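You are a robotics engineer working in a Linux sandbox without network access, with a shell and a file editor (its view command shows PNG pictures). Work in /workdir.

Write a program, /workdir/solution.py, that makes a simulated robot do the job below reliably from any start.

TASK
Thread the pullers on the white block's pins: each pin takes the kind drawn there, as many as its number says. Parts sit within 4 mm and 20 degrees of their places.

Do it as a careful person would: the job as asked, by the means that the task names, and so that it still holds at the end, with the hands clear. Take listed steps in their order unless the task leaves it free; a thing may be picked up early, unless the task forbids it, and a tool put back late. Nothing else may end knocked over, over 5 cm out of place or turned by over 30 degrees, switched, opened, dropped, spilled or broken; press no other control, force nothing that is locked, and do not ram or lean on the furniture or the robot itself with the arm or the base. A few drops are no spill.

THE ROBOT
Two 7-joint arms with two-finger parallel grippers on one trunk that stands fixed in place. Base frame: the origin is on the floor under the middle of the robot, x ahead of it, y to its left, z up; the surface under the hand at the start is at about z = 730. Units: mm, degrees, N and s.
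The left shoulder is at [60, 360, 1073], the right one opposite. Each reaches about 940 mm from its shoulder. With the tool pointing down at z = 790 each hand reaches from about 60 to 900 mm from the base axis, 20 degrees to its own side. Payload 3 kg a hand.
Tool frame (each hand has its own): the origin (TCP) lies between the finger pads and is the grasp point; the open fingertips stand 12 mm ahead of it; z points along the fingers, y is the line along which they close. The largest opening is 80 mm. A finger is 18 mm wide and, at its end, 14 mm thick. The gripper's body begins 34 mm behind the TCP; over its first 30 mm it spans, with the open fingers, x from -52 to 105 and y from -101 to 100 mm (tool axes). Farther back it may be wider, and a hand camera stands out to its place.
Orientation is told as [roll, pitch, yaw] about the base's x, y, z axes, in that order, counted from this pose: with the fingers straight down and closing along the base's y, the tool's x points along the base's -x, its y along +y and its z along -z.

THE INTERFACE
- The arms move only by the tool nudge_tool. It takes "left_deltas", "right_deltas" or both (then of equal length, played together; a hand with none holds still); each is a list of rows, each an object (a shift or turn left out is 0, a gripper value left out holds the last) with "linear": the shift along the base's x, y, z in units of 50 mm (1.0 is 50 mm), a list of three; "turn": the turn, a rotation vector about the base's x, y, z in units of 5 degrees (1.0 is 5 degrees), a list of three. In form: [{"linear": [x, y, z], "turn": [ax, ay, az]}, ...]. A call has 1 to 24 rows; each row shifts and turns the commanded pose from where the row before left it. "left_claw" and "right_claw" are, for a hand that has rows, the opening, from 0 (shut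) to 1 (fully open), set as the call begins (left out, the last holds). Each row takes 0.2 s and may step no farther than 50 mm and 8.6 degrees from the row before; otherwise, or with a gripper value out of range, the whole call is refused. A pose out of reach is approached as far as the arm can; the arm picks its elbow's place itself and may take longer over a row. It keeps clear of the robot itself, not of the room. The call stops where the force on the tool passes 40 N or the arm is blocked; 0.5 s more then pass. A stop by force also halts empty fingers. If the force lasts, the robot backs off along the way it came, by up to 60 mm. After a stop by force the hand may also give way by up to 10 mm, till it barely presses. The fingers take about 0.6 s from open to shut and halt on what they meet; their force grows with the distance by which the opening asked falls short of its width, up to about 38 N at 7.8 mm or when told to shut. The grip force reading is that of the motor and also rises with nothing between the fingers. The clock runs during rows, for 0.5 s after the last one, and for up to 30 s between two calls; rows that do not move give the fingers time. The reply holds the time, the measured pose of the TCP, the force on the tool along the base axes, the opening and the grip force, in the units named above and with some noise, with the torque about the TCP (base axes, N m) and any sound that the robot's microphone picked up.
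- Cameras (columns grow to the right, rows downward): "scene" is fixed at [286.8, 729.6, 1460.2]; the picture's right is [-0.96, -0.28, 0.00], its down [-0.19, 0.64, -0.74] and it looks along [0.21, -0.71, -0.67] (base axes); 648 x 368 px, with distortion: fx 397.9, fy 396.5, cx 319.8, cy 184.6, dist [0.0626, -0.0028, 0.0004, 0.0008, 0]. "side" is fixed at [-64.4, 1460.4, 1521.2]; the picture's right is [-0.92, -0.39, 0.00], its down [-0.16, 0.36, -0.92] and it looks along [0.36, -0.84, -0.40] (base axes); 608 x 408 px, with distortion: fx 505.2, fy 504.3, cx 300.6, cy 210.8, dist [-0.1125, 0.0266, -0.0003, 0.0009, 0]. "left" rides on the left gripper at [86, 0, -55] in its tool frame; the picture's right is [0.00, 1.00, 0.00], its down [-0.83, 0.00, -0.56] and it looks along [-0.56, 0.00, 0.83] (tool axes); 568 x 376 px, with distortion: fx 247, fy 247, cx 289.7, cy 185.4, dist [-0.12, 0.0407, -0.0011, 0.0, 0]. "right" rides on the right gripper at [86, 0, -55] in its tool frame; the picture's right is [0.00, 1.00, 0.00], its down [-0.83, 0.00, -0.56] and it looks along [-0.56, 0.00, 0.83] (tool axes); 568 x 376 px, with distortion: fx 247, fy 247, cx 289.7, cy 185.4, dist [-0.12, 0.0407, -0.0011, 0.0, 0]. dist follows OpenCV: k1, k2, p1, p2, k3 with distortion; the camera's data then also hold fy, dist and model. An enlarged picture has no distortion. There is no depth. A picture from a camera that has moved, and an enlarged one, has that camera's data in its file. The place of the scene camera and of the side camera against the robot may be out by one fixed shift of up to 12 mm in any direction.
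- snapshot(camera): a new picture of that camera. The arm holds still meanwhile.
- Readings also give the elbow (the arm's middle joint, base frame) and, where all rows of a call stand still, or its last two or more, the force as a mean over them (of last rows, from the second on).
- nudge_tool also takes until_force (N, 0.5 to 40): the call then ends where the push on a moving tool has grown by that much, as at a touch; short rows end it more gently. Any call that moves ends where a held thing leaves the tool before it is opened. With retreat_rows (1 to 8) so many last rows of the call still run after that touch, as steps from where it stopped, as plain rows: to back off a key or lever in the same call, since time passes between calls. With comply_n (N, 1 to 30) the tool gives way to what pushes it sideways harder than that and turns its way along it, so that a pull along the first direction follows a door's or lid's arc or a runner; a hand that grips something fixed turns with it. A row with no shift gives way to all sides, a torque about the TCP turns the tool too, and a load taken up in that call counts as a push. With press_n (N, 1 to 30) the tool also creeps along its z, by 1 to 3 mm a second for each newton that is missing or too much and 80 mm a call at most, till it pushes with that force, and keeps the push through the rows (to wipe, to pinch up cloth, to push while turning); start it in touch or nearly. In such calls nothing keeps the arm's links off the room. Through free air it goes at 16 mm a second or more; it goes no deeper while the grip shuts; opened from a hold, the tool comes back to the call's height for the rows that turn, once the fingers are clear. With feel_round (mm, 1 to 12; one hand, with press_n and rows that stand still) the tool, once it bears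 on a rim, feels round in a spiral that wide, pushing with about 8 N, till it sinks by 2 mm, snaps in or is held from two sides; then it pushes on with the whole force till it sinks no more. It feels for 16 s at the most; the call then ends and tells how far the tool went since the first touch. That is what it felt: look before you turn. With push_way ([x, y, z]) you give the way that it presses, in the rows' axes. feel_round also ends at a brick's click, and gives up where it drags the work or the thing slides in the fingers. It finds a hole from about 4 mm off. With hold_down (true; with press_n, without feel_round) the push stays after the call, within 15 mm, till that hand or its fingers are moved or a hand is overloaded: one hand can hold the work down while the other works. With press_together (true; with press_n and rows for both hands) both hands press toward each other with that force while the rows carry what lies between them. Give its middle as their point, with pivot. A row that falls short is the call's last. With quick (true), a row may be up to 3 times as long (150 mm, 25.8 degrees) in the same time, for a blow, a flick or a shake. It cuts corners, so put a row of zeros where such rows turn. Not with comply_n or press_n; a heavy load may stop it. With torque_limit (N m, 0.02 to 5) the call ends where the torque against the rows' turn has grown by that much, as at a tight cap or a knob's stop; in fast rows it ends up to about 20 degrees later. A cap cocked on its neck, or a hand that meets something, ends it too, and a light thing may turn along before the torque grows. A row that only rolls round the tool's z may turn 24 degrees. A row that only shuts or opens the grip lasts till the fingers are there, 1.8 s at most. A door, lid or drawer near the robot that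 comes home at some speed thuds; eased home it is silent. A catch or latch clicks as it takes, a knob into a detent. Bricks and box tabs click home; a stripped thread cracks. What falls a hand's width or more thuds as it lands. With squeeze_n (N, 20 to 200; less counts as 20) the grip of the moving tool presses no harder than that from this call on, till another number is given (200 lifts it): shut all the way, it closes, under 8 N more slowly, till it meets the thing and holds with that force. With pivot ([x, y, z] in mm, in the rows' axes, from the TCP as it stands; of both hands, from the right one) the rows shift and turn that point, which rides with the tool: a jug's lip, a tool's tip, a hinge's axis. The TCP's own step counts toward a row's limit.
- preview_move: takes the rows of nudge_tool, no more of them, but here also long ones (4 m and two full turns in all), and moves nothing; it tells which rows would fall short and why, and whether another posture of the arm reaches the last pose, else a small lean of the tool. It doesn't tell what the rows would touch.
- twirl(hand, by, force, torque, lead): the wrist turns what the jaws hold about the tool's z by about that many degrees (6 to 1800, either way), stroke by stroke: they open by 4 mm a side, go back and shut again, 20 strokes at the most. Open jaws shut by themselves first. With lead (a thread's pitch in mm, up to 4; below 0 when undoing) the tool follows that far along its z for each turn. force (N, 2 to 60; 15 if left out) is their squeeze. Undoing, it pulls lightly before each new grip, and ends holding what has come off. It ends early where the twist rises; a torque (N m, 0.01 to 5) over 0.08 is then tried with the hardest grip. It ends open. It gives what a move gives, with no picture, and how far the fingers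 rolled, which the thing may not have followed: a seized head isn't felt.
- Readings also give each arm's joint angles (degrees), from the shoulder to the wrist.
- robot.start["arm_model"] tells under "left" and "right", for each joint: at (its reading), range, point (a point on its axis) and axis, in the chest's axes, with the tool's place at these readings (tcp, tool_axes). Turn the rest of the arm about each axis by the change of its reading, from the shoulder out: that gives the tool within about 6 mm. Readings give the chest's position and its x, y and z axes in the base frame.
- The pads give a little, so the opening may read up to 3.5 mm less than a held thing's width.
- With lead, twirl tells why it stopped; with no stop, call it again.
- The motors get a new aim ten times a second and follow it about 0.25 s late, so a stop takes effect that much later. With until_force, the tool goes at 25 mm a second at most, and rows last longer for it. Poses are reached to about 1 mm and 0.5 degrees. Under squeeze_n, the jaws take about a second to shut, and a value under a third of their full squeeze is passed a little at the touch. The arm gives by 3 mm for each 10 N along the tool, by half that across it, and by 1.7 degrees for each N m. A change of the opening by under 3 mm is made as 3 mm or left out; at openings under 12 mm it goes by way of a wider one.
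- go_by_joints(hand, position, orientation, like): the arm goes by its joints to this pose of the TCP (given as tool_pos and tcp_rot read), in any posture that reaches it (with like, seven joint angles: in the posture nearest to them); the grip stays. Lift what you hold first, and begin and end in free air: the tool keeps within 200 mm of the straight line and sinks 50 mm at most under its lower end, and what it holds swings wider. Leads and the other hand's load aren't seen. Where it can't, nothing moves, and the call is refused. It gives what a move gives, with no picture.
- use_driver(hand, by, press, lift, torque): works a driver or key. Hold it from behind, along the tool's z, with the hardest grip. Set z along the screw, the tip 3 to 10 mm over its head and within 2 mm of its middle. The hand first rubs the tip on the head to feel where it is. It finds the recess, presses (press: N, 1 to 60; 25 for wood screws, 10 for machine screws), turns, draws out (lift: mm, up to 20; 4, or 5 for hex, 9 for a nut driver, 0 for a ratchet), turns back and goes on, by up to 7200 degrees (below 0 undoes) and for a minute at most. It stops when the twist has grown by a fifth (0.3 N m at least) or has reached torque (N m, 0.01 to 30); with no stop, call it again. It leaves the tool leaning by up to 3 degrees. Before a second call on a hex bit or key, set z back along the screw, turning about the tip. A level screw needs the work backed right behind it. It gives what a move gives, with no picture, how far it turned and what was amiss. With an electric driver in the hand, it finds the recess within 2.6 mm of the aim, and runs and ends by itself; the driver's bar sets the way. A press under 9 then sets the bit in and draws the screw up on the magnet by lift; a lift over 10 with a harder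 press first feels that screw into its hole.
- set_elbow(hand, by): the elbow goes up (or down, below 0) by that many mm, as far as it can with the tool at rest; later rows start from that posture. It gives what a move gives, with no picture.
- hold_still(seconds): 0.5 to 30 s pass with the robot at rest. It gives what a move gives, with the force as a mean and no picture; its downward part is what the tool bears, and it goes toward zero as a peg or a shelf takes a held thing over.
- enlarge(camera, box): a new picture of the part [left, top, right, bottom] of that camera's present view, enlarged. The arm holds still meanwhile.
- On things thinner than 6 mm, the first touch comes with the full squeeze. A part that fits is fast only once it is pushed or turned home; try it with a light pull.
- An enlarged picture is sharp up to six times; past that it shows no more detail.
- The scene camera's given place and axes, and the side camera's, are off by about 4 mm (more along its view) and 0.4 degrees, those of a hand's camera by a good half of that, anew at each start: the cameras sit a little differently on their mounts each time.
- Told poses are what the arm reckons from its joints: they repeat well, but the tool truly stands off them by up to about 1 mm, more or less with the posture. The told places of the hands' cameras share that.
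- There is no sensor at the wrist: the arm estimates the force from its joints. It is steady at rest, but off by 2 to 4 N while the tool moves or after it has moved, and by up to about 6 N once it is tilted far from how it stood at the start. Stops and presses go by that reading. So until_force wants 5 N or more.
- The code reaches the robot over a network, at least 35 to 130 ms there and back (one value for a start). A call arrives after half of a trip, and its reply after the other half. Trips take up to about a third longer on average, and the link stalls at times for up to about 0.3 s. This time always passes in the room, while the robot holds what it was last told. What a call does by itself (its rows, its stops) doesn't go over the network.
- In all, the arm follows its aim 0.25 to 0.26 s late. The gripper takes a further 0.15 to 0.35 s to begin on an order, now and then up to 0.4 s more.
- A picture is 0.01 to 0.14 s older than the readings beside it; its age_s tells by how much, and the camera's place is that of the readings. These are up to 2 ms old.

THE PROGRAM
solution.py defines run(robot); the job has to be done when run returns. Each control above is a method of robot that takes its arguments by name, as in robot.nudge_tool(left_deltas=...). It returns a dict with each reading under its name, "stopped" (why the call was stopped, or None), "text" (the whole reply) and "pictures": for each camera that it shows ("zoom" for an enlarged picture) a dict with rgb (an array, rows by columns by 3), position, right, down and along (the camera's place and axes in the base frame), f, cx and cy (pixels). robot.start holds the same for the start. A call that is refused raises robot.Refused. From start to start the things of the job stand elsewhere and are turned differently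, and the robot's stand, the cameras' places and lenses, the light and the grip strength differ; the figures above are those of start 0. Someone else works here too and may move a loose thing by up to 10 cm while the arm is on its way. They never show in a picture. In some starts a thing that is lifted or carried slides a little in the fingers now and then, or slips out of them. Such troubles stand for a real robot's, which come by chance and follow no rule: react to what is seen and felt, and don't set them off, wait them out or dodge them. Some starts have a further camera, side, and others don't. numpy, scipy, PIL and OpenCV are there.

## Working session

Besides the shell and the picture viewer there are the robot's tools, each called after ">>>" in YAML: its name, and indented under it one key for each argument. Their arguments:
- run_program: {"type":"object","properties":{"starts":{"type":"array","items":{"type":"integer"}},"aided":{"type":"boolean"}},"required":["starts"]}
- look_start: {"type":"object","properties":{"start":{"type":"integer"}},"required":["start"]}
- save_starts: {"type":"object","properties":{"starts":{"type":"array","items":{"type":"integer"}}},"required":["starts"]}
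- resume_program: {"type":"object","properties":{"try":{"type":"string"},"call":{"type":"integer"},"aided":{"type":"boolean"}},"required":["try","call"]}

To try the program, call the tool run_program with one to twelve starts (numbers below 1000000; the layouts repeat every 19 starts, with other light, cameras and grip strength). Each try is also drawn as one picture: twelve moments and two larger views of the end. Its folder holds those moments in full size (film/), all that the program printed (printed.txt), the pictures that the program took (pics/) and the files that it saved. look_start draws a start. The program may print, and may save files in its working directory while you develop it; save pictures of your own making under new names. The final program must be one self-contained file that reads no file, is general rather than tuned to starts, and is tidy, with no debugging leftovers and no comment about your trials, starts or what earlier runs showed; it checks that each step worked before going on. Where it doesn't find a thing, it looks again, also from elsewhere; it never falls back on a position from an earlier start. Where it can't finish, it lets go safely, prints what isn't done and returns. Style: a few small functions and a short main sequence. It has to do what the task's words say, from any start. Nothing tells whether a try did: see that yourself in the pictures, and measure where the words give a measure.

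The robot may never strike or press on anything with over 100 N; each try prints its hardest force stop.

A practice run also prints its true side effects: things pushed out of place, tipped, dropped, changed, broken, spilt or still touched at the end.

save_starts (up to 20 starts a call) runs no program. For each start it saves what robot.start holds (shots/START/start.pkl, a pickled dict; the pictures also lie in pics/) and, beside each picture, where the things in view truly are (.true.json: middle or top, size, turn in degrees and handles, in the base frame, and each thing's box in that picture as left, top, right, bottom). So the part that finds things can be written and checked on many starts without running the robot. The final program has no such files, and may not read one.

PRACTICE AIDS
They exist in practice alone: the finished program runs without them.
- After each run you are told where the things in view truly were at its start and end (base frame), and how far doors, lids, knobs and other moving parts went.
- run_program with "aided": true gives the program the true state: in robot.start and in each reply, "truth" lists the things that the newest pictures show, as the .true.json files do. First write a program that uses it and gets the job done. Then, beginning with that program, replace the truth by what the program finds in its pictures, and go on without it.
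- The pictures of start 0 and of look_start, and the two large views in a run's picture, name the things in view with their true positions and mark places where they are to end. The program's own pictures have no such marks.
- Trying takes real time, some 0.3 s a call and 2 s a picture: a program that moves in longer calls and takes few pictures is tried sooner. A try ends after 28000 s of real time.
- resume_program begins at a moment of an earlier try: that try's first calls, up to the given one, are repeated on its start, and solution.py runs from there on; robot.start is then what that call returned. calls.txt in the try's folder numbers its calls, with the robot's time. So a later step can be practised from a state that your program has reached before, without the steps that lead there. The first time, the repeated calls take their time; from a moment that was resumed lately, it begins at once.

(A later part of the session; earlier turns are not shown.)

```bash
        places = np.array([placed(pin.pose[:3], inverse(table.block))[:2] for pin in table.pins]).reshape(-1, 2)
        lines = [1 + (np.diff(np.sort(values)) > 20).sum() for values in places.T]
        if len(places) > 4 and len(places) == np.prod(lines) and abs(places.mean(0)).max() < 25:
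            table.redraw()
            return True
    return False


def survey(table, hands, offset=(0, 0)):
    """Look the table over from above, patch by patch."""
    views = []
    rows = np.arange(table.block[0] - 170 + offset[0], 940, 170)
    for column, y in enumerate(table.block[1] + offset[1] + np.array([-400, -135, 135, 400])):
        hand = nearer(hands, (0, y - table.block[1] - offset[1], 0))
        hand.take_over()
        for x in rows[::1 - 2 * (column % 2)]:
            target = np.array([x, y, TRAY_FLOOR + 2])
            if table.lookup(table.heights, target - (70, 0, 0)) < PIN_TOP + 1 and hand.aim(target, 120, 365, (0, 180)):
                views.append(hand.view(target, np.array([130, 195])))
    if table.board is None:
        coarse = [View(*view.args[:4], 0.7) for view in views]
        table.board, score = search(coarse, BOARD, table.block, (60, 60, 3), (4, 4, 1))
        table.board = refine(views, BOARD, table.board, (1, 1, 0, 0.1, 0, 0))[0]
        table.edge, edge_score = search(coarse, TABLE_EDGE, shifted(table.board, -BOARD_HALF[0] - 90), (78, 0, 3), (3, 1, 0.5))
        dbg("board", table.board - table.block, score, "edge", table.edge - table.block, edge_score)  #D
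        table.redraw()
    for view in views:
        table.note_pullers(view)
    for view in views:
        table.note_clutter(view)
    keep("survey", views, found=len(table.pullers))  #D
    for puller in table.pullers:  #D
        dbg("   found", puller.kind, puller.middle(), puller.pose[3:], puller.quality)  #D


# Planning

@dataclass
class Grasp:
    pose: np.ndarray
    width: float
    opening: float
    pin: Pin
    cost: float


def pin_for(hand, kind, yaw_in_hand):
    """The open pin farthest on this hand's side that it reaches with a puller so turned in it."""
    pins = sorted(hand.table.open_pins(kind), key=lambda pin: -hand.side * pin.pose[1])
    for pin in pins:
        pose = compose(pin.pose, np.array([22, 0, FINGERTIP, -yaw_in_hand, 0, 0]))
        if hand.reaches(np.array([pose, shifted(pose, z=60)])).all():
            return pin
    return None


def plan_grasp(hand, puller, chart):
    """The best way for a hand to take a puller; one with a pin holds it so that it can be threaded."""
    table, ways = hand.table, PINCHES[puller.kind]
    pins = [pin_for(hand, puller.kind, yaw) for yaw in (0, 180)]
    way, flip, pitch, tight = grid(range(len(ways)), (0, 1), span(24, 8), (0, 1)).astype(int).T
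    x, y, heading, width, offset = ways[way].T
    across = np.c_[-np.sin(np.radians(heading)), np.cos(np.radians(heading)), 0 * x] @ turns(puller.pose).T
    middle = placed(level(np.c_[x, y], THICKNESS / 2), puller.pose)
    yaw = np.degrees(np.arctan2(-across[:, 0], across[:, 1])) + 180 * flip
    poses = np.c_[middle, yaw, pitch, 0 * x]
    corner = np.sign(pitch) * np.maximum(0, abs(pitch) - 8) * 0.35
    poses[:, :3] -= np.einsum("nij,nj->ni", turns(poses), np.c_[corner, 0 * x, 0 * x + THICKNESS / 2 - FINGERTIP])
    poses[:, 2] -= abs(across[:, 2]) * width / 2
    direct = ((heading == 0) & (x > 11) & (pitch == 0) & (lean(puller.pose) == 0)
              & np.array([pin is not None for pin in pins])[flip])
    cost = (30 * ~direct + 6 * tight + 0.4 * abs(pitch) + abs(offset) * (1 + abs(pitch) / 8) + 4 * (heading % 90 > 0)
            + 0.2 * np.linalg.norm(middle - puller.middle(), axis=1) + 30 * abs(across[:, 2]) + 2 * flip * direct
            + 0.01 * abs(hand.twist(poses) - hand.twist(hand.pose)))
    usable = np.flatnonzero(hand.reaches(poses) & (abs(across[:, 2]) < 0.4) & (abs(offset) < 5.5 - abs(pitch) / 8))
    usable = usable[np.argsort(cost[usable])]
    charts = [cv2.dilate(chart, disc(margin)) for margin in (4, 2)]
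    openings = width + np.where(tight, 5, 8)
    for part in np.array_split(usable, len(usable) // 150 + 1):
        floor = np.zeros(len(part))
        for index, wide in enumerate(charts):
            those = part[tight[part] == index]
            if len(those):
                floor[tight[part] == index] = table.lowest(wide, poses[those], openings[those])
        for i, z in zip(part, floor):
            if z < poses[i, 2] + 2 + 9 * abs(np.sin(np.radians(pitch[i]))) - abs(corner[i]) * abs(np.sin(np.radians(pitch[i]))):
                return Grasp(at_height(poses[i], max(z, poses[i, 2] - 2 * (lean(puller.pose) > 0))), width[i], openings[i],
                             pins[flip[i]] if direct[i] else None, cost[i])
    return None
E
python3 - <<'E'
import sys; sys.path.insert(0,'/workdir/src')
import time; t=time.time()
import main as m, numpy as np
print(time.time()-t, len(m.UNDERSIDE))
np.set_printoptions(suppress=True,precision=1,linewidth=200)
for k,p in m.PINCHES.items():
    print(k,len(p))
    for h in np.unique(p[:,2]): q=p[p[:,2]==h]; print('  ',h,len(q),'x',q[:,0].round().astype(int).tolist(),'w',np.unique(q[:,3].round()))
E
```

```text
0.46197986602783203 984
ribbed 75
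   0.0 20 x [-6, -4, -2, 2, 4, 6, 8, 10, 12, 14, 16, 18, 20, 22, 24, 26, 28, 30, 32, 34] w [14. 15.]
   6.0 2 x [-6, -4] w [14.]
   12.0 2 x [-6, -4] w [14.]
   18.0 1 x [-6] w [14.]
   72.0 5 x [13, 14, 15, 15, 16] w [42.]
   78.0 7 x [13, 13, 14, 14, 15, 15, 16] w [42.]
   84.0 7 x [13, 14, 14, 14, 14, 15, 15] w [42.]
   90.0 8 x [14, 14, 14, 14, 14, 14, 14, 14] w [42.]
   96.0 7 x [15, 15, 14, 14, 14, 14, 13] w [42.]
   102.0 7 x [16, 15, 15, 14, 14, 13, 13] w [42.]
   108.0 5 x [15, 15, 14, 14, 13] w [42.]
   162.0 1 x [-6] w [14.]
   168.0 1 x [-5] w [14.]
   174.0 2 x [-3, -5] w [14.]
teardrop 130
   0.0 11 x [-6, -4, -2, 0, 18, 20, 22, 24, 26, 28, 30] w [14. 22.]
   6.0 11 x [-6, -4, -2, 16, 18, 20, 22, 24, 26, 28, 30] w [14. 22.]
   12.0 10 x [-6, -4, 15, 17, 19, 21, 23, 24, 26, 28] w [14. 22.]
   18.0 8 x [-6, 17, 19, 21, 23, 25, 27, 29] w [14. 22.]
   24.0 7 x [-5, 20, 22, 24, 26, 27, 29] w [14. 22.]
   72.0 6 x [11, 12, 13, 13, 14, 14] w [39.]
   78.0 7 x [12, 12, 12, 13, 13, 14, 14] w [39.]
   84.0 8 x [12, 12, 13, 13, 13, 13, 13, 14] w [40.]
   90.0 7 x [13, 13, 13, 13, 13, 13, 13] w [40.]
   96.0 9 x [14, 14, 13, 13, 13, 13, 13, 12, 12] w [39. 40.]
   102.0 7 x [14, 13, 13, 13, 12, 12, 11] w [39.]
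   108.0 5 x [14, 13, 13, 12, 12] w [39.]
   156.0 6 x [28, 27, 25, 23, 21, 19] w [22.]
   162.0 7 x [28, 26, 24, 22, 20, 18, -5] w [14. 22.]
   168.0 10 x [28, 26, 24, 23, 21, 19, 17, 15, -4, -6] w [14. 22.]
   174.0 11 x [30, 28, 26, 24, 22, 20, 18, 16, -2, -4, -6] w [14. 22.]
long 72
   0.0 20 x [-6, -4, -2, 0, 2, 4, 6, 8, 12, 14, 16, 18, 20, 22, 24, 26, 28, 30, 32, 34] w [13. 14.]
   6.0 7 x [-6, -4, -2, 0, 2, 30, 32] w [14.]
   12.0 3 x [-6, -4, -2] w [14.]
   18.0 2 x [-6, -4] w [14.]
   24.0 1 x [-5] w [14.]
   78.0 4 x [20, 20, 21, 21] w [54.]
   84.0 6 x [20, 20, 21, 21, 21, 21] w [55.]
   90.0 7 x [21, 21, 21, 21, 21, 21, 21] w [55.]
   96.0 7 x [21, 21, 21, 21, 20, 20, 20] w [55.]
   102.0 4 x [21, 21, 20, 20] w [54.]
   156.0 1 x [-5] w [14.]
   162.0 1 x [-5] w [14.]
   168.0 2 x [-3, -5] w [14.]
   174.0 7 x [33, 31, 29, 1, -1, -3, -5] w [14.]
```

```bash
cd /workdir && ls -la . src dev && wc -l src/main.py
```

```text
.:
total 48
drwxr-xr-x  9 agent agent 4096 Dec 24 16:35 .
drwxr-xr-x 22 root  root  4096 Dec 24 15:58 ..
drwxr-xr-x  2 agent agent 4096 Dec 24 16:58 dev
drwxr-xr-x  2 agent agent 4096 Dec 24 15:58 pics
drwxr-xr-x 26 agent agent 4096 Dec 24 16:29 runs
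drwxr-xr-x 21 agent agent 4096 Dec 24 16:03 shots
-rw-r--r--  1 agent agent 4820 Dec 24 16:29 solution.py
drwxr-xr-x  2 agent agent 4096 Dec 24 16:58 src
drwxr-xr-x  3 agent agent 4096 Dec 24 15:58 start0
drwxr-xr-x  2 agent agent 4096 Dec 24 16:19 v

dev:
total 412
drwxr-xr-x 2 agent agent   4096 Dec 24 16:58 .
drwxr-xr-x 9 agent agent   4096 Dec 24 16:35 ..
-rw-r--r-- 1 agent agent    356 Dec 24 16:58 build.py
-rw-r--r-- 1 agent agent   6574 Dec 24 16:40 cal.pkl
-rw-r--r-- 1 agent agent   1626 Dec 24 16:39 cal.py
-rw-r--r-- 1 agent agent   9902 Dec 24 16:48 core.py
-rw-r--r-- 1 agent agent    266 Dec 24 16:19 data.py
-rw-r--r-- 1 agent agent   1366 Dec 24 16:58 dbg.py
-rw-r--r-- 1 agent agent 164810 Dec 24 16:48 deta.pkl
-rw-r--r-- 1 agent agent 156344 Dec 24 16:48 detb.pkl
-rw-r--r-- 1 agent agent   1912 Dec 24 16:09 geo.py
-rw-r--r-- 1 agent agent   2103 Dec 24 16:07 head.py
-rw-r--r-- 1 agent agent   3532 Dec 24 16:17 head2.py
-rw-r--r-- 1 agent agent   1053 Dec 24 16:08 sheet.py
-rw-r--r-- 1 agent agent   1012 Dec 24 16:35 t1.py
-rw-r--r-- 1 agent agent    488 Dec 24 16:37 t2.py
-rw-r--r-- 1 agent agent   1707 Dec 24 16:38 t3.py
-rw-r--r-- 1 agent agent   1674 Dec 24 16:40 t4.py
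-rw-r--r-- 1 agent agent   1066 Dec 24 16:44 t5.py
-rw-r--r-- 1 agent agent   1851 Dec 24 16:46 t6.py
-rw-r--r-- 1 agent agent   1685 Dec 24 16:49 t7.py
-rw-r--r-- 1 agent agent   1650 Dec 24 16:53 t8.py

src:
total 48
drwxr-xr-x 2 agent agent  4096 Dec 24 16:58 .
drwxr-xr-x 9 agent agent  4096 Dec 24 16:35 ..
-rw-r--r-- 1 agent agent 38527 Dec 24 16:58 main.py
779 src/main.py
```

```bash
cd /workdir && sed -n 1,420p src/main.py
```

```text
"""Thread the bag pullers on the pins of the white block.

Things are found by matching their known edges to the hand cameras' pictures. A height map
of the table tells how the hand can take each puller. Poses are (x, y, z, yaw, pitch, roll)
in mm and degrees. A puller's origin is under its eye, with x toward its tail; a hand's is
its TCP, with z up the fingers and x away from its camera.
"""
from dataclasses import dataclass

import cv2
import numpy as np
from scipy import ndimage
from scipy.optimize import least_squares
from scipy.spatial.transform import Rotation

TABLE_TOP, BOARD_TOP, TRAY_FLOOR, TRAY_RIM, BLOCK_TOP, PIN_TOP = 730.0, 739.0, 743.0, 761.0, 784.0, 810.0
BLOCK_HALF, BOARD_HALF, TRAY_HALF = (94.5, 145.5), (167.2, 424.5), (162.5, 117.5)
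TRAY_WALL, TRAY_PLACES = 4, (-300, 300)
CARD_HALF, CARD_HEIGHT, CARD_SLOPE = 215, 270, 1.73
THICKNESS, FINGERTIP = 5.0, 12.0
FLANKS = {
    "ribbed": [(5.4, 4.4), (9, 7.5), (33, 7.5), (35, 5.5)],
    "teardrop": [(5.3, 4.5), (18, 10), (24, 11), (28.8, 9), (32, 5), (33, 0)],
    "long": [(5.4, 4.4), (16, 6.7), (27, 6.8), (38, 4.9), (46, 2.4), (48, 1)],
}
SLOT = [(19, -1.8), (35, -1.8), (36.3, 0), (35, 1.8), (19, 1.8), (17.7, 0), (19, -1.8)]
GLYPHS = {
    1: "02880 07980 00880 00880 00880 00880 00880",
    2: "28982 79397 66197 00683 05930 49622 79997",
    3: "38983 79397 00496 00794 55098 78397 38982",
    4: "00792 04992 18692 58092 99999 22393 00192",
    5: "79996 79220 79882 56398 33098 79397 38982",
}
RNG = np.random.default_rng(0)


class Blocked(Exception):
    """A move that should have been free was stopped."""


# Geometry

def grid(*axes):
    return np.stack(np.meshgrid(*axes, indexing="ij"), -1).reshape(-1, len(axes)).astype(float)


def span(half, step):
    return np.arange(-(half // step), half // step + 1) * step


def wrapped(angle):
    return (angle + 180) % 360 - 180


def turns(poses):
    return Rotation.from_euler("ZYX", np.asarray(poses)[..., 3:], degrees=True).as_matrix()


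def placed(points, pose):
    return np.asarray(points) @ turns(pose).T + pose[:3]


def compose(first, second):
    turn = Rotation.from_matrix(turns(first) @ turns(second))
    return np.r_[placed(second[:3], first), turn.as_euler("ZYX", degrees=True)]


def inverse(pose):
    turn = turns(pose).T
    return np.r_[-turn @ pose[:3], Rotation.from_matrix(turn).as_euler("ZYX", degrees=True)]


def shifted(pose, x=0, y=0, z=0):
    return pose + [x, y, z, 0, 0, 0]


def at_height(pose, z):
    return shifted(pose, z=z - pose[2])


def lean(poses):
    return np.hypot(poses[..., 4], poses[..., 5])


def arc(radius, start=0, end=360):
    angles = np.radians(np.linspace(start, end, 25))
    return radius * np.c_[np.cos(angles), np.sin(angles)]


def rectangle(half, y=0, inset=0):
    return np.array([(1, 1), (1, -1), (-1, -1), (-1, 1), (1, 1)]) * (np.array(half) - inset) + (0, y)


def level(line, z):
    return np.c_[line, np.full(len(line), z)]


def wire(line, step, foot=False):
    """Rows of point, tangent and a flag for foot edges, which show only on the camera's side."""
    line = np.asarray(line, float)
    run_length = np.r_[0, np.cumsum(np.linalg.norm(np.diff(line, axis=0), axis=1))]
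    count = round(run_length[-1] / step)
    marks = (np.arange(count) + 0.5) * run_length[-1] / count
    behind, points, ahead = (np.transpose([np.interp(marks + d, run_length, c) for c in line.T]) for d in (-.1, 0, .1))
    tangents = (ahead - behind) / np.linalg.norm(ahead - behind, axis=1, keepdims=True)
    return np.c_[points, tangents, np.full(count, foot)].astype(np.float32)


def widened(edges, by):
    moved = edges.copy()
    moved[:, :2] += by * np.c_[-edges[:, 4], edges[:, 3]]
    return moved


def puller_wire(kind):
    outline, top = OUTLINES[kind], THICKNESS - 0.2
    parts = [wire(level(outline, top), 1.5), wire(level(arc(3.6), top), 0.8),
             wire(level(outline, 0.3), 3, True), wire(level(arc(3.5), 0.3), 2, True)]
    return np.concatenate(parts + [wire(level(SLOT, top), 2.5)] * (kind == "long"))


def pinches(kind):
    """Ways to pinch a puller: the pads' middle (x, y), their heading, the width, the contact's offset."""
    points, rows = wire(level(OUTLINES[kind], 0), 0.5)[:, :3], []
    for heading in range(0, 180, 6):
        frame = turns([0, 0, 0, heading, 0, 0])
        along, across, _ = (points @ frame).T
        for middle in np.arange(np.ceil(along.min()), along.max(), 2):
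            pad, beyond = abs(along - middle) < 7, abs(along - middle) < 10
            high, low = across[pad].max(), across[pad].min()
            one, other = along[pad & (across > high - 0.15)], along[pad & (across < low + 0.15)]
            skew = max(one.min() - other.max(), other.min() - one.max()) / (high - low)
            if np.ptp(across[beyond]) < high - low + 0.3 and skew < 0.15:
                place = frame @ (middle, (high + low) / 2, 0)
                rows.append((*place[:2], heading, high - low, (one.mean() + other.mean()) / 2 - middle))
    return np.array(rows)


def hand_underside():
    """Points under the shut hand, and for each the way it moves along y as the fingers open."""
    fingers = [(-9, 9, -3, 14.5, -FINGERTIP)] + [(-12, 12, 12, 13 + h * 2 / 3, h) for h in (5, 10, 15, 20)]
    body = [(-32, 32, 0, 102, 32), (32, 52, 0, 17, 39), (-110, -32, 0, 17, 44), (-60, 60, 55, 60, 105),
            (-60, -55, 0, 60, 105), (55, 60, 0, 60, 105)]
    rows = []
    for patches, opens in ((fingers, 1), (body, 0)):
        for x0, x1, y0, y1, z in patches:
            rows.append(grid(*(np.linspace(a, b, int((b - a) / 6) + 2) for a, b in ((x0, x1), (y0, y1))), [z], [opens]))
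    return np.concatenate(rows + [row * (1, -1, 1, -1) for row in rows])


OUTLINES = {kind: np.r_[arc(7, -40, -320), flank, np.multiply(flank[::-1], (1, -1))] for kind, flank in FLANKS.items()}
PULLERS = {kind: puller_wire(kind) for kind in FLANKS}
DRAWINGS = {kind: np.concatenate([widened(wire(level(line, 0), 1.5), by) for by in (-0.45, 0.45)])
            for kind, line in OUTLINES.items()}
PINCHES = {kind: pinches(kind) for kind in FLANKS}
UNDERSIDE = hand_underside()
BLOCK = wire(level(rectangle(BLOCK_HALF), BLOCK_TOP), 8)
BOARD = np.concatenate(
    [wire(level(rectangle(BOARD_HALF), BOARD_TOP), 20)]
    + [wire(level(rectangle(TRAY_HALF, y, inset), TRAY_RIM), 25) for y in TRAY_PLACES for inset in (0, TRAY_WALL)])
CARD = wire([(150 / CARD_SLOPE, CARD_HALF, TABLE_TOP + 150), (0, CARD_HALF, TABLE_TOP),
             (0, -CARD_HALF, TABLE_TOP), (150 / CARD_SLOPE, -CARD_HALF, TABLE_TOP + 150)], 8)
TABLE_EDGE = wire([(0, 450, TABLE_TOP), (0, -450, TABLE_TOP)], 15)


# Vision

def camera_frame(picture, error):
    axes = np.array([picture["right"], picture["down"], picture["along"]])
    return picture["position"] + error[:3] @ axes, Rotation.from_rotvec(error[3:], degrees=True).as_matrix() @ axes


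def pixels(picture, error, points):
    place, axes = camera_frame(picture, error)
    seen = (points - place) @ axes.T
    x, y = np.clip(seen[..., :2] / np.maximum(seen[..., 2:], 1), -3, 3).T
    k1, k2, p1, p2, k3 = picture.get("dist", np.zeros(5))
    r = x * x + y * y
    bend = 1 + r * (k1 + r * (k2 + r * k3)) + 2 * p1 * y + 2 * p2 * x
    return np.stack([picture["f"] * (x * bend + p2 * r) + picture["cx"],
                     picture.get("fy", picture["f"]) * (y * bend + p1 * r) + picture["cy"]]).T


def disc(radius):
    return cv2.getStructuringElement(cv2.MORPH_ELLIPSE, (int(2 * radius) | 1,) * 2)


class View:
    """A picture redrawn on the level plane through `centre`, with the direction of its edges."""

    def __init__(self, picture, error, centre, half, scale=None):
        self.args = (picture, np.array(error), np.array(centre), half, scale)  #D
        half = np.broadcast_to(half, 2)
        self.picture, self.place = picture, camera_frame(picture, error)[0]
        self.scale = float(scale or 1.1 * picture["f"] / np.linalg.norm(centre - self.place))
        self.corner = centre - np.r_[half, 0]
        cells = np.dstack(np.meshgrid(*(np.arange(int(2 * h * self.scale)) for h in half)))
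        source = pixels(picture, error, self.world(cells)).astype(np.float32)
        self.rgb = cv2.remap(picture["rgb"], source, None, cv2.INTER_CUBIC, borderMode=cv2.BORDER_REPLICATE)
        self.valid = ((source > 1) & (source < np.array(picture["rgb"].shape[1::-1]) - 2)).all(2)
        smooth = cv2.GaussianBlur(np.log(self.rgb.astype(np.float32) + 20), (0, 0), 0.7)
        gx, gy = (cv2.Scharr(smooth, -1, *way) / 32 * self.valid[..., None] for way in ((1, 0), (0, 1)))
        xx, yy, xy = (gx * gx).mean(2), (gy * gy).mean(2), (gx * gy).mean(2)
        self.strength = np.sqrt(xx + yy)
        self.grain = float(np.median(self.strength[self.valid])) if self.valid.any() else 0.0
        norm = cv2.dilate(xx + yy, np.ones((3, 3))) + (3 * self.grain) ** 2 + 0.012 ** 2
        self.fields = {0: np.dstack([xx - yy, 2 * xy]) / norm[..., None]}

    def world(self, cells, z=None):
        """Where cells of the view lie, on its own plane or at height z."""
        points = self.corner + np.insert(np.asarray(cells) / self.scale, 2, 0, axis=-1)
        if z is None:
            return points
        return self.place + (points - self.place) * (z - self.place[2]) / (self.corner[2] - self.place[2])

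    def cells(self, points):
        ray = points - self.place
        on_plane = self.place[:2] + ray[..., :2] * (self.corner[2] - self.place[2]) / ray[..., 2:]
        return (on_plane - self.corner[:2]) * self.scale

    def field(self, blur):
        if blur not in self.fields:
            field = cv2.GaussianBlur(self.fields[0], (0, 0), blur) * float(np.hypot(1, blur))
            self.fields[blur] = field / np.maximum(1, np.linalg.norm(field, axis=2, keepdims=True))
        return self.fields[blur]

    def match(self, edges, poses, slack):
        """How well (up to 1) the edges lie on the picture's at each pose, give or take `slack` mm."""
        poses = np.reshape(poses, (-1, 6))
        turn = turns(poses).astype(np.float32)
        rays = turn @ edges[:, :3].T + (poses[:, :3] - self.place).astype(np.float32)[..., None]
        tangents = turn @ edges[:, 3:6].T
        x, y = rays[:, 0] / rays[:, 2], rays[:, 1] / rays[:, 2]
        dx, dy = tangents[:, 0] - x * tangents[:, 2], tangents[:, 1] - y * tangents[:, 2]
        x0, y0, depth = ((self.place - self.corner) * self.scale).tolist()
        blur = 0 if slack * self.scale < 0.7 else 2 ** round(np.log2(slack * self.scale))
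        field = cv2.remap(self.field(blur), x0 - depth * x, y0 - depth * y, cv2.INTER_LINEAR)
        agree = (field[..., 0] * (dy * dy - dx * dx) - field[..., 1] * 2 * dx * dy) / (dx * dx + dy * dy + 1e-9)
        outward = turn[..., :2] @ np.c_[-edges[:, 4], edges[:, 3]].T
        shown = (edges[:, 6] == 0) | ((outward * rays).sum(1) < 0)
        return (agree * shown).sum(1) / shown.sum(1)


def match(views, edges, poses, slack=0.3):
    return np.mean([view.match(edges, poses, slack) for view in views], 0)


def refine(views, edges, pose, spread, rounds=14, count=160):
    """The best pose near `pose`, and its score, by a random search that narrows from `spread`."""
    pose, free = np.array(pose, float), np.array(spread) > 0
    covariance = np.diag(np.square(spread, dtype=float)[free])
    size = abs(edges[:, :2]).max() / 100
    levers = np.array([1, 1, 0.3, size, size / 4, size / 10])[free]
    weights = np.log((count // 6 + 0.5) / np.arange(1, count // 6 + 1))
    weights /= weights.sum()
    for _ in range(rounds):
        steps = RNG.standard_normal((count, free.sum())) @ np.linalg.cholesky(covariance).T
        poses = np.tile(pose, (count, 1))
        poses[:, free] += steps
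        slack = 0.3 * np.sqrt(np.diag(covariance) @ levers ** 2)
        best = steps[np.argsort(np.maximum(0, lean(poses) - 50) - match(views, edges, poses, slack))[:len(weights)]]
        pose[free] += weights @ best
        covariance = 0.25 * covariance + 0.75 * (best.T * weights) @ best
    return pose, match(views, edges, pose)[0]


def search(views, edges, about, reach, step):
    """The best level pose within `reach` (x, y, yaw) of `about`, and its score."""
    offsets = grid(*map(span, reach, step))
    poses = np.tile(np.array(about, float), (len(offsets), 1))
    poses[:, [0, 1, 3]] += offsets
    scores = np.concatenate([match(views, edges, part, step[0] / 2) for part in np.array_split(poses, len(poses) // 4000 + 1)])
    fits = []
    for _ in range(6):
        best = scores.argmax()
        fits.append(refine(views, edges, poses[best], np.array([*step[:2], 0, step[2], 0, 0]) / 2, 9, 90))
        scores[(abs(offsets - offsets[best]) <= 1.5 * np.array(step)).all(1)] = -1
    return max(fits, key=lambda fit: fit[1])


def blue_marks(view):
    """The digits printed in blue on a lighter ground, each as the points of its ink."""
    image = cv2.GaussianBlur(view.rgb, (0, 0), 0.5).astype(np.float32) + 5
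    ink = image / cv2.morphologyEx(image, cv2.MORPH_CLOSE, np.ones((int(16 * view.scale) | 1,) * 2))
    blueness = np.log(ink[..., 2] / ink[..., :2].mean(2))
    labels, _ = ndimage.label((ink[..., 0] < 0.6) & (blueness > 0.05))
    inside, marks = ndimage.binary_erosion(view.valid, iterations=2), []
    for label, box in enumerate(ndimage.find_objects(labels), 1):
        mask = labels[box] == label
        if (60 < mask.sum() / view.scale ** 2 < 400 and 18 < max(mask.shape) / view.scale < 33
                and blueness[box][mask].mean() > 0.16 and inside[box].all()):
            marks.append(view.world(np.argwhere(mask)[:, ::-1] + (box[1].start, box[0].start)))
    return marks


def read_digit(ink, pose):
    along, up, _ = (ink @ turns(pose)).T
    along, up = (values - (values.min() + values.max()) / 2 for values in (along, up))
    cells = np.histogram2d(-up, along, (7, 5), [(-12.6, 12.6), (-7, 7)])[0].ravel()
    return max(GLYPHS, key=lambda digit: np.corrcoef(cells, [int(c) for c in GLYPHS[digit] if c != " "])[0, 1])


def eye_cells(view):
    """Cells of the view where a puller's eye may be."""
    offsets = grid(*[span(int(9 * view.scale), 1)] * 2) / view.scale
    radii, side = np.hypot(*offsets.T) + 1e-6, round(np.sqrt(len(offsets)))
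    rings = [np.exp(-2 * (radii - radius) ** 2) for radius in (3.6, 6.9)]
    ring = sum(r / r.sum() for r in rings) / 2 / radii ** 2
    y, x = offsets.T
    field = view.field(2 ** round(np.log2(max(1, view.scale / 2))))
    score = sum(cv2.filter2D(field[..., i], -1, (ring * k).reshape(side, side)) for i, k in enumerate((x * x - y * y, 2 * x * y)))
    return np.argwhere((score == ndimage.maximum_filter(score, int(6 * view.scale))) & (score > 0.22))[:, ::-1]


def quality(view, kind, pose):
    """The poorest match among a puller's eye and its two flanks."""
    top = PULLERS[kind][PULLERS[kind][:, 6] == 0]
    eye = np.hypot(top[:, 0], top[:, 1]) < 7.2
    return min(view.match(top[part], pose, 0.4)[0] for part in (eye, ~eye & (top[:, 1] > 0), ~eye & (top[:, 1] < 0)))


def identify(view, eye):
    """The puller that fits best round an eye."""
    poses = np.array([(*eye, yaw, *tilt) for yaw in range(0, 360, 6) for tilt in grid((0, -20, 20), (0, -33, 33))])
    fits = []
    for kind, edges in PULLERS.items():
        pose, score = refine([view], edges, poses[view.match(edges, poses, 0.8).argmax()], (0.7, 0.7, 0, 3, 8, 12), 9, 90)
        fits.append((score, Puller(kind, pose, quality(view, kind, pose))))
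    return max(fits, key=lambda fit: fit[0])[1]


# The table and what is on it

@dataclass(eq=False)
class Puller:
    kind: str
    pose: np.ndarray
    quality: float = 0.0
    tries: int = 0

    def outline(self, z=THICKNESS):
        return placed(level(OUTLINES[self.kind], z), self.pose)

    def middle(self):
        return placed(((FLANKS[self.kind][-1][0] - 7) / 2, 0, THICKNESS / 2), self.pose)


@dataclass(eq=False)
class Pin:
    kind: str
    wanted: int
    pose: np.ndarray
    digit: np.ndarray
    digit_area: float
    count: int = 0

    def seat(self, below):
        return shifted(self.pose, z=below * THICKNESS)


class Table:
    """What has been found so far, and maps of it with one cell to the mm."""
    CORNER, SHAPE = np.array([100, -900]), (1800, 1200)

    def __init__(self):
        self.block = self.board = self.card = self.edge = None
        self.pins, self.pullers = [], []
        self.clutter = np.zeros(self.SHAPE, np.uint8)
        self.heights = np.full(self.SHAPE, TABLE_TOP, np.float32)

    def lookup(self, chart, points):
        x, y = np.moveaxis(np.rint(points[..., :2] - self.CORNER).astype(int), -1, 0)
        return chart[y.clip(0, self.SHAPE[0] - 1), x.clip(0, self.SHAPE[1] - 1)]

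    def paint(self, chart, points, value):
        corners = np.rint((points[:, :2] - self.CORNER) * 16).astype(np.int32)
        cv2.fillPoly(chart, [corners], float(value), shift=4)

    def redraw(self):
        """Draw the heights of all that stays in its place."""
        slabs = []
        if self.edge is not None:
            slabs.append((self.edge, rectangle((500, 2000)) - (500, 0), 0))
        if self.board is not None:
            slabs.append((self.board, rectangle(BOARD_HALF), BOARD_TOP))
            for y in TRAY_PLACES:
                slabs += [(self.board, rectangle(TRAY_HALF, y, 0.5), TRAY_RIM),
                          (self.board, rectangle(TRAY_HALF, y, TRAY_WALL + 0.5), TRAY_FLOOR)]
        slabs.append((self.block, rectangle(BLOCK_HALF), BLOCK_TOP))
        for pin in self.pins:
            slabs += [(pin.pose, OUTLINES[pin.kind], pin.seat(pin.count)[2]), (pin.pose, arc(3), PIN_TOP)]
        for depth in range(0, 200, 2):
            slabs.append((self.card, rectangle((150 - depth / 2, CARD_HALF + 8)) + (144 + depth / 2, 0),
                          TABLE_TOP + min(CARD_HEIGHT, 4 + depth * CARD_SLOPE)))
        self.heights[:] = TABLE_TOP
        for pose, line, z in slabs:
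            self.paint(self.heights, placed(level(line, 0), pose), z)

    def obstacles(self, but=None):
        """The heights with the loose things on top."""
        chart = self.heights + np.float32(10) * self.clutter
        for puller in self.pullers:
            if puller is not but:
                layer = np.zeros_like(chart)
                self.paint(layer, puller.outline(), puller.outline()[:, 2].max())
                np.maximum(chart, layer, out=chart)
        return chart

    def lowest(self, chart, poses, openings):
        """The TCP's height at which the hand comes down on the chart, for each pose."""
        points = np.tile(UNDERSIDE[:, :3], (len(poses), 1, 1))
        points[..., 1] += np.multiply.outer(openings, UNDERSIDE[:, 3]) / 2
        points = points @ turns(poses).transpose(0, 2, 1)
        return (self.lookup(chart, points + poses[:, None, :3]) - points[..., 2]).max(1)

    def in_sight(self, cameras, target):
        line = target + np.linspace(0.03, 1, 100)[:, None] * (cameras[..., None, :] - target)
        return (self.lookup(self.heights, line) < line[..., 2] + 3).all(-1)

    def open_pins(self, kind):
```

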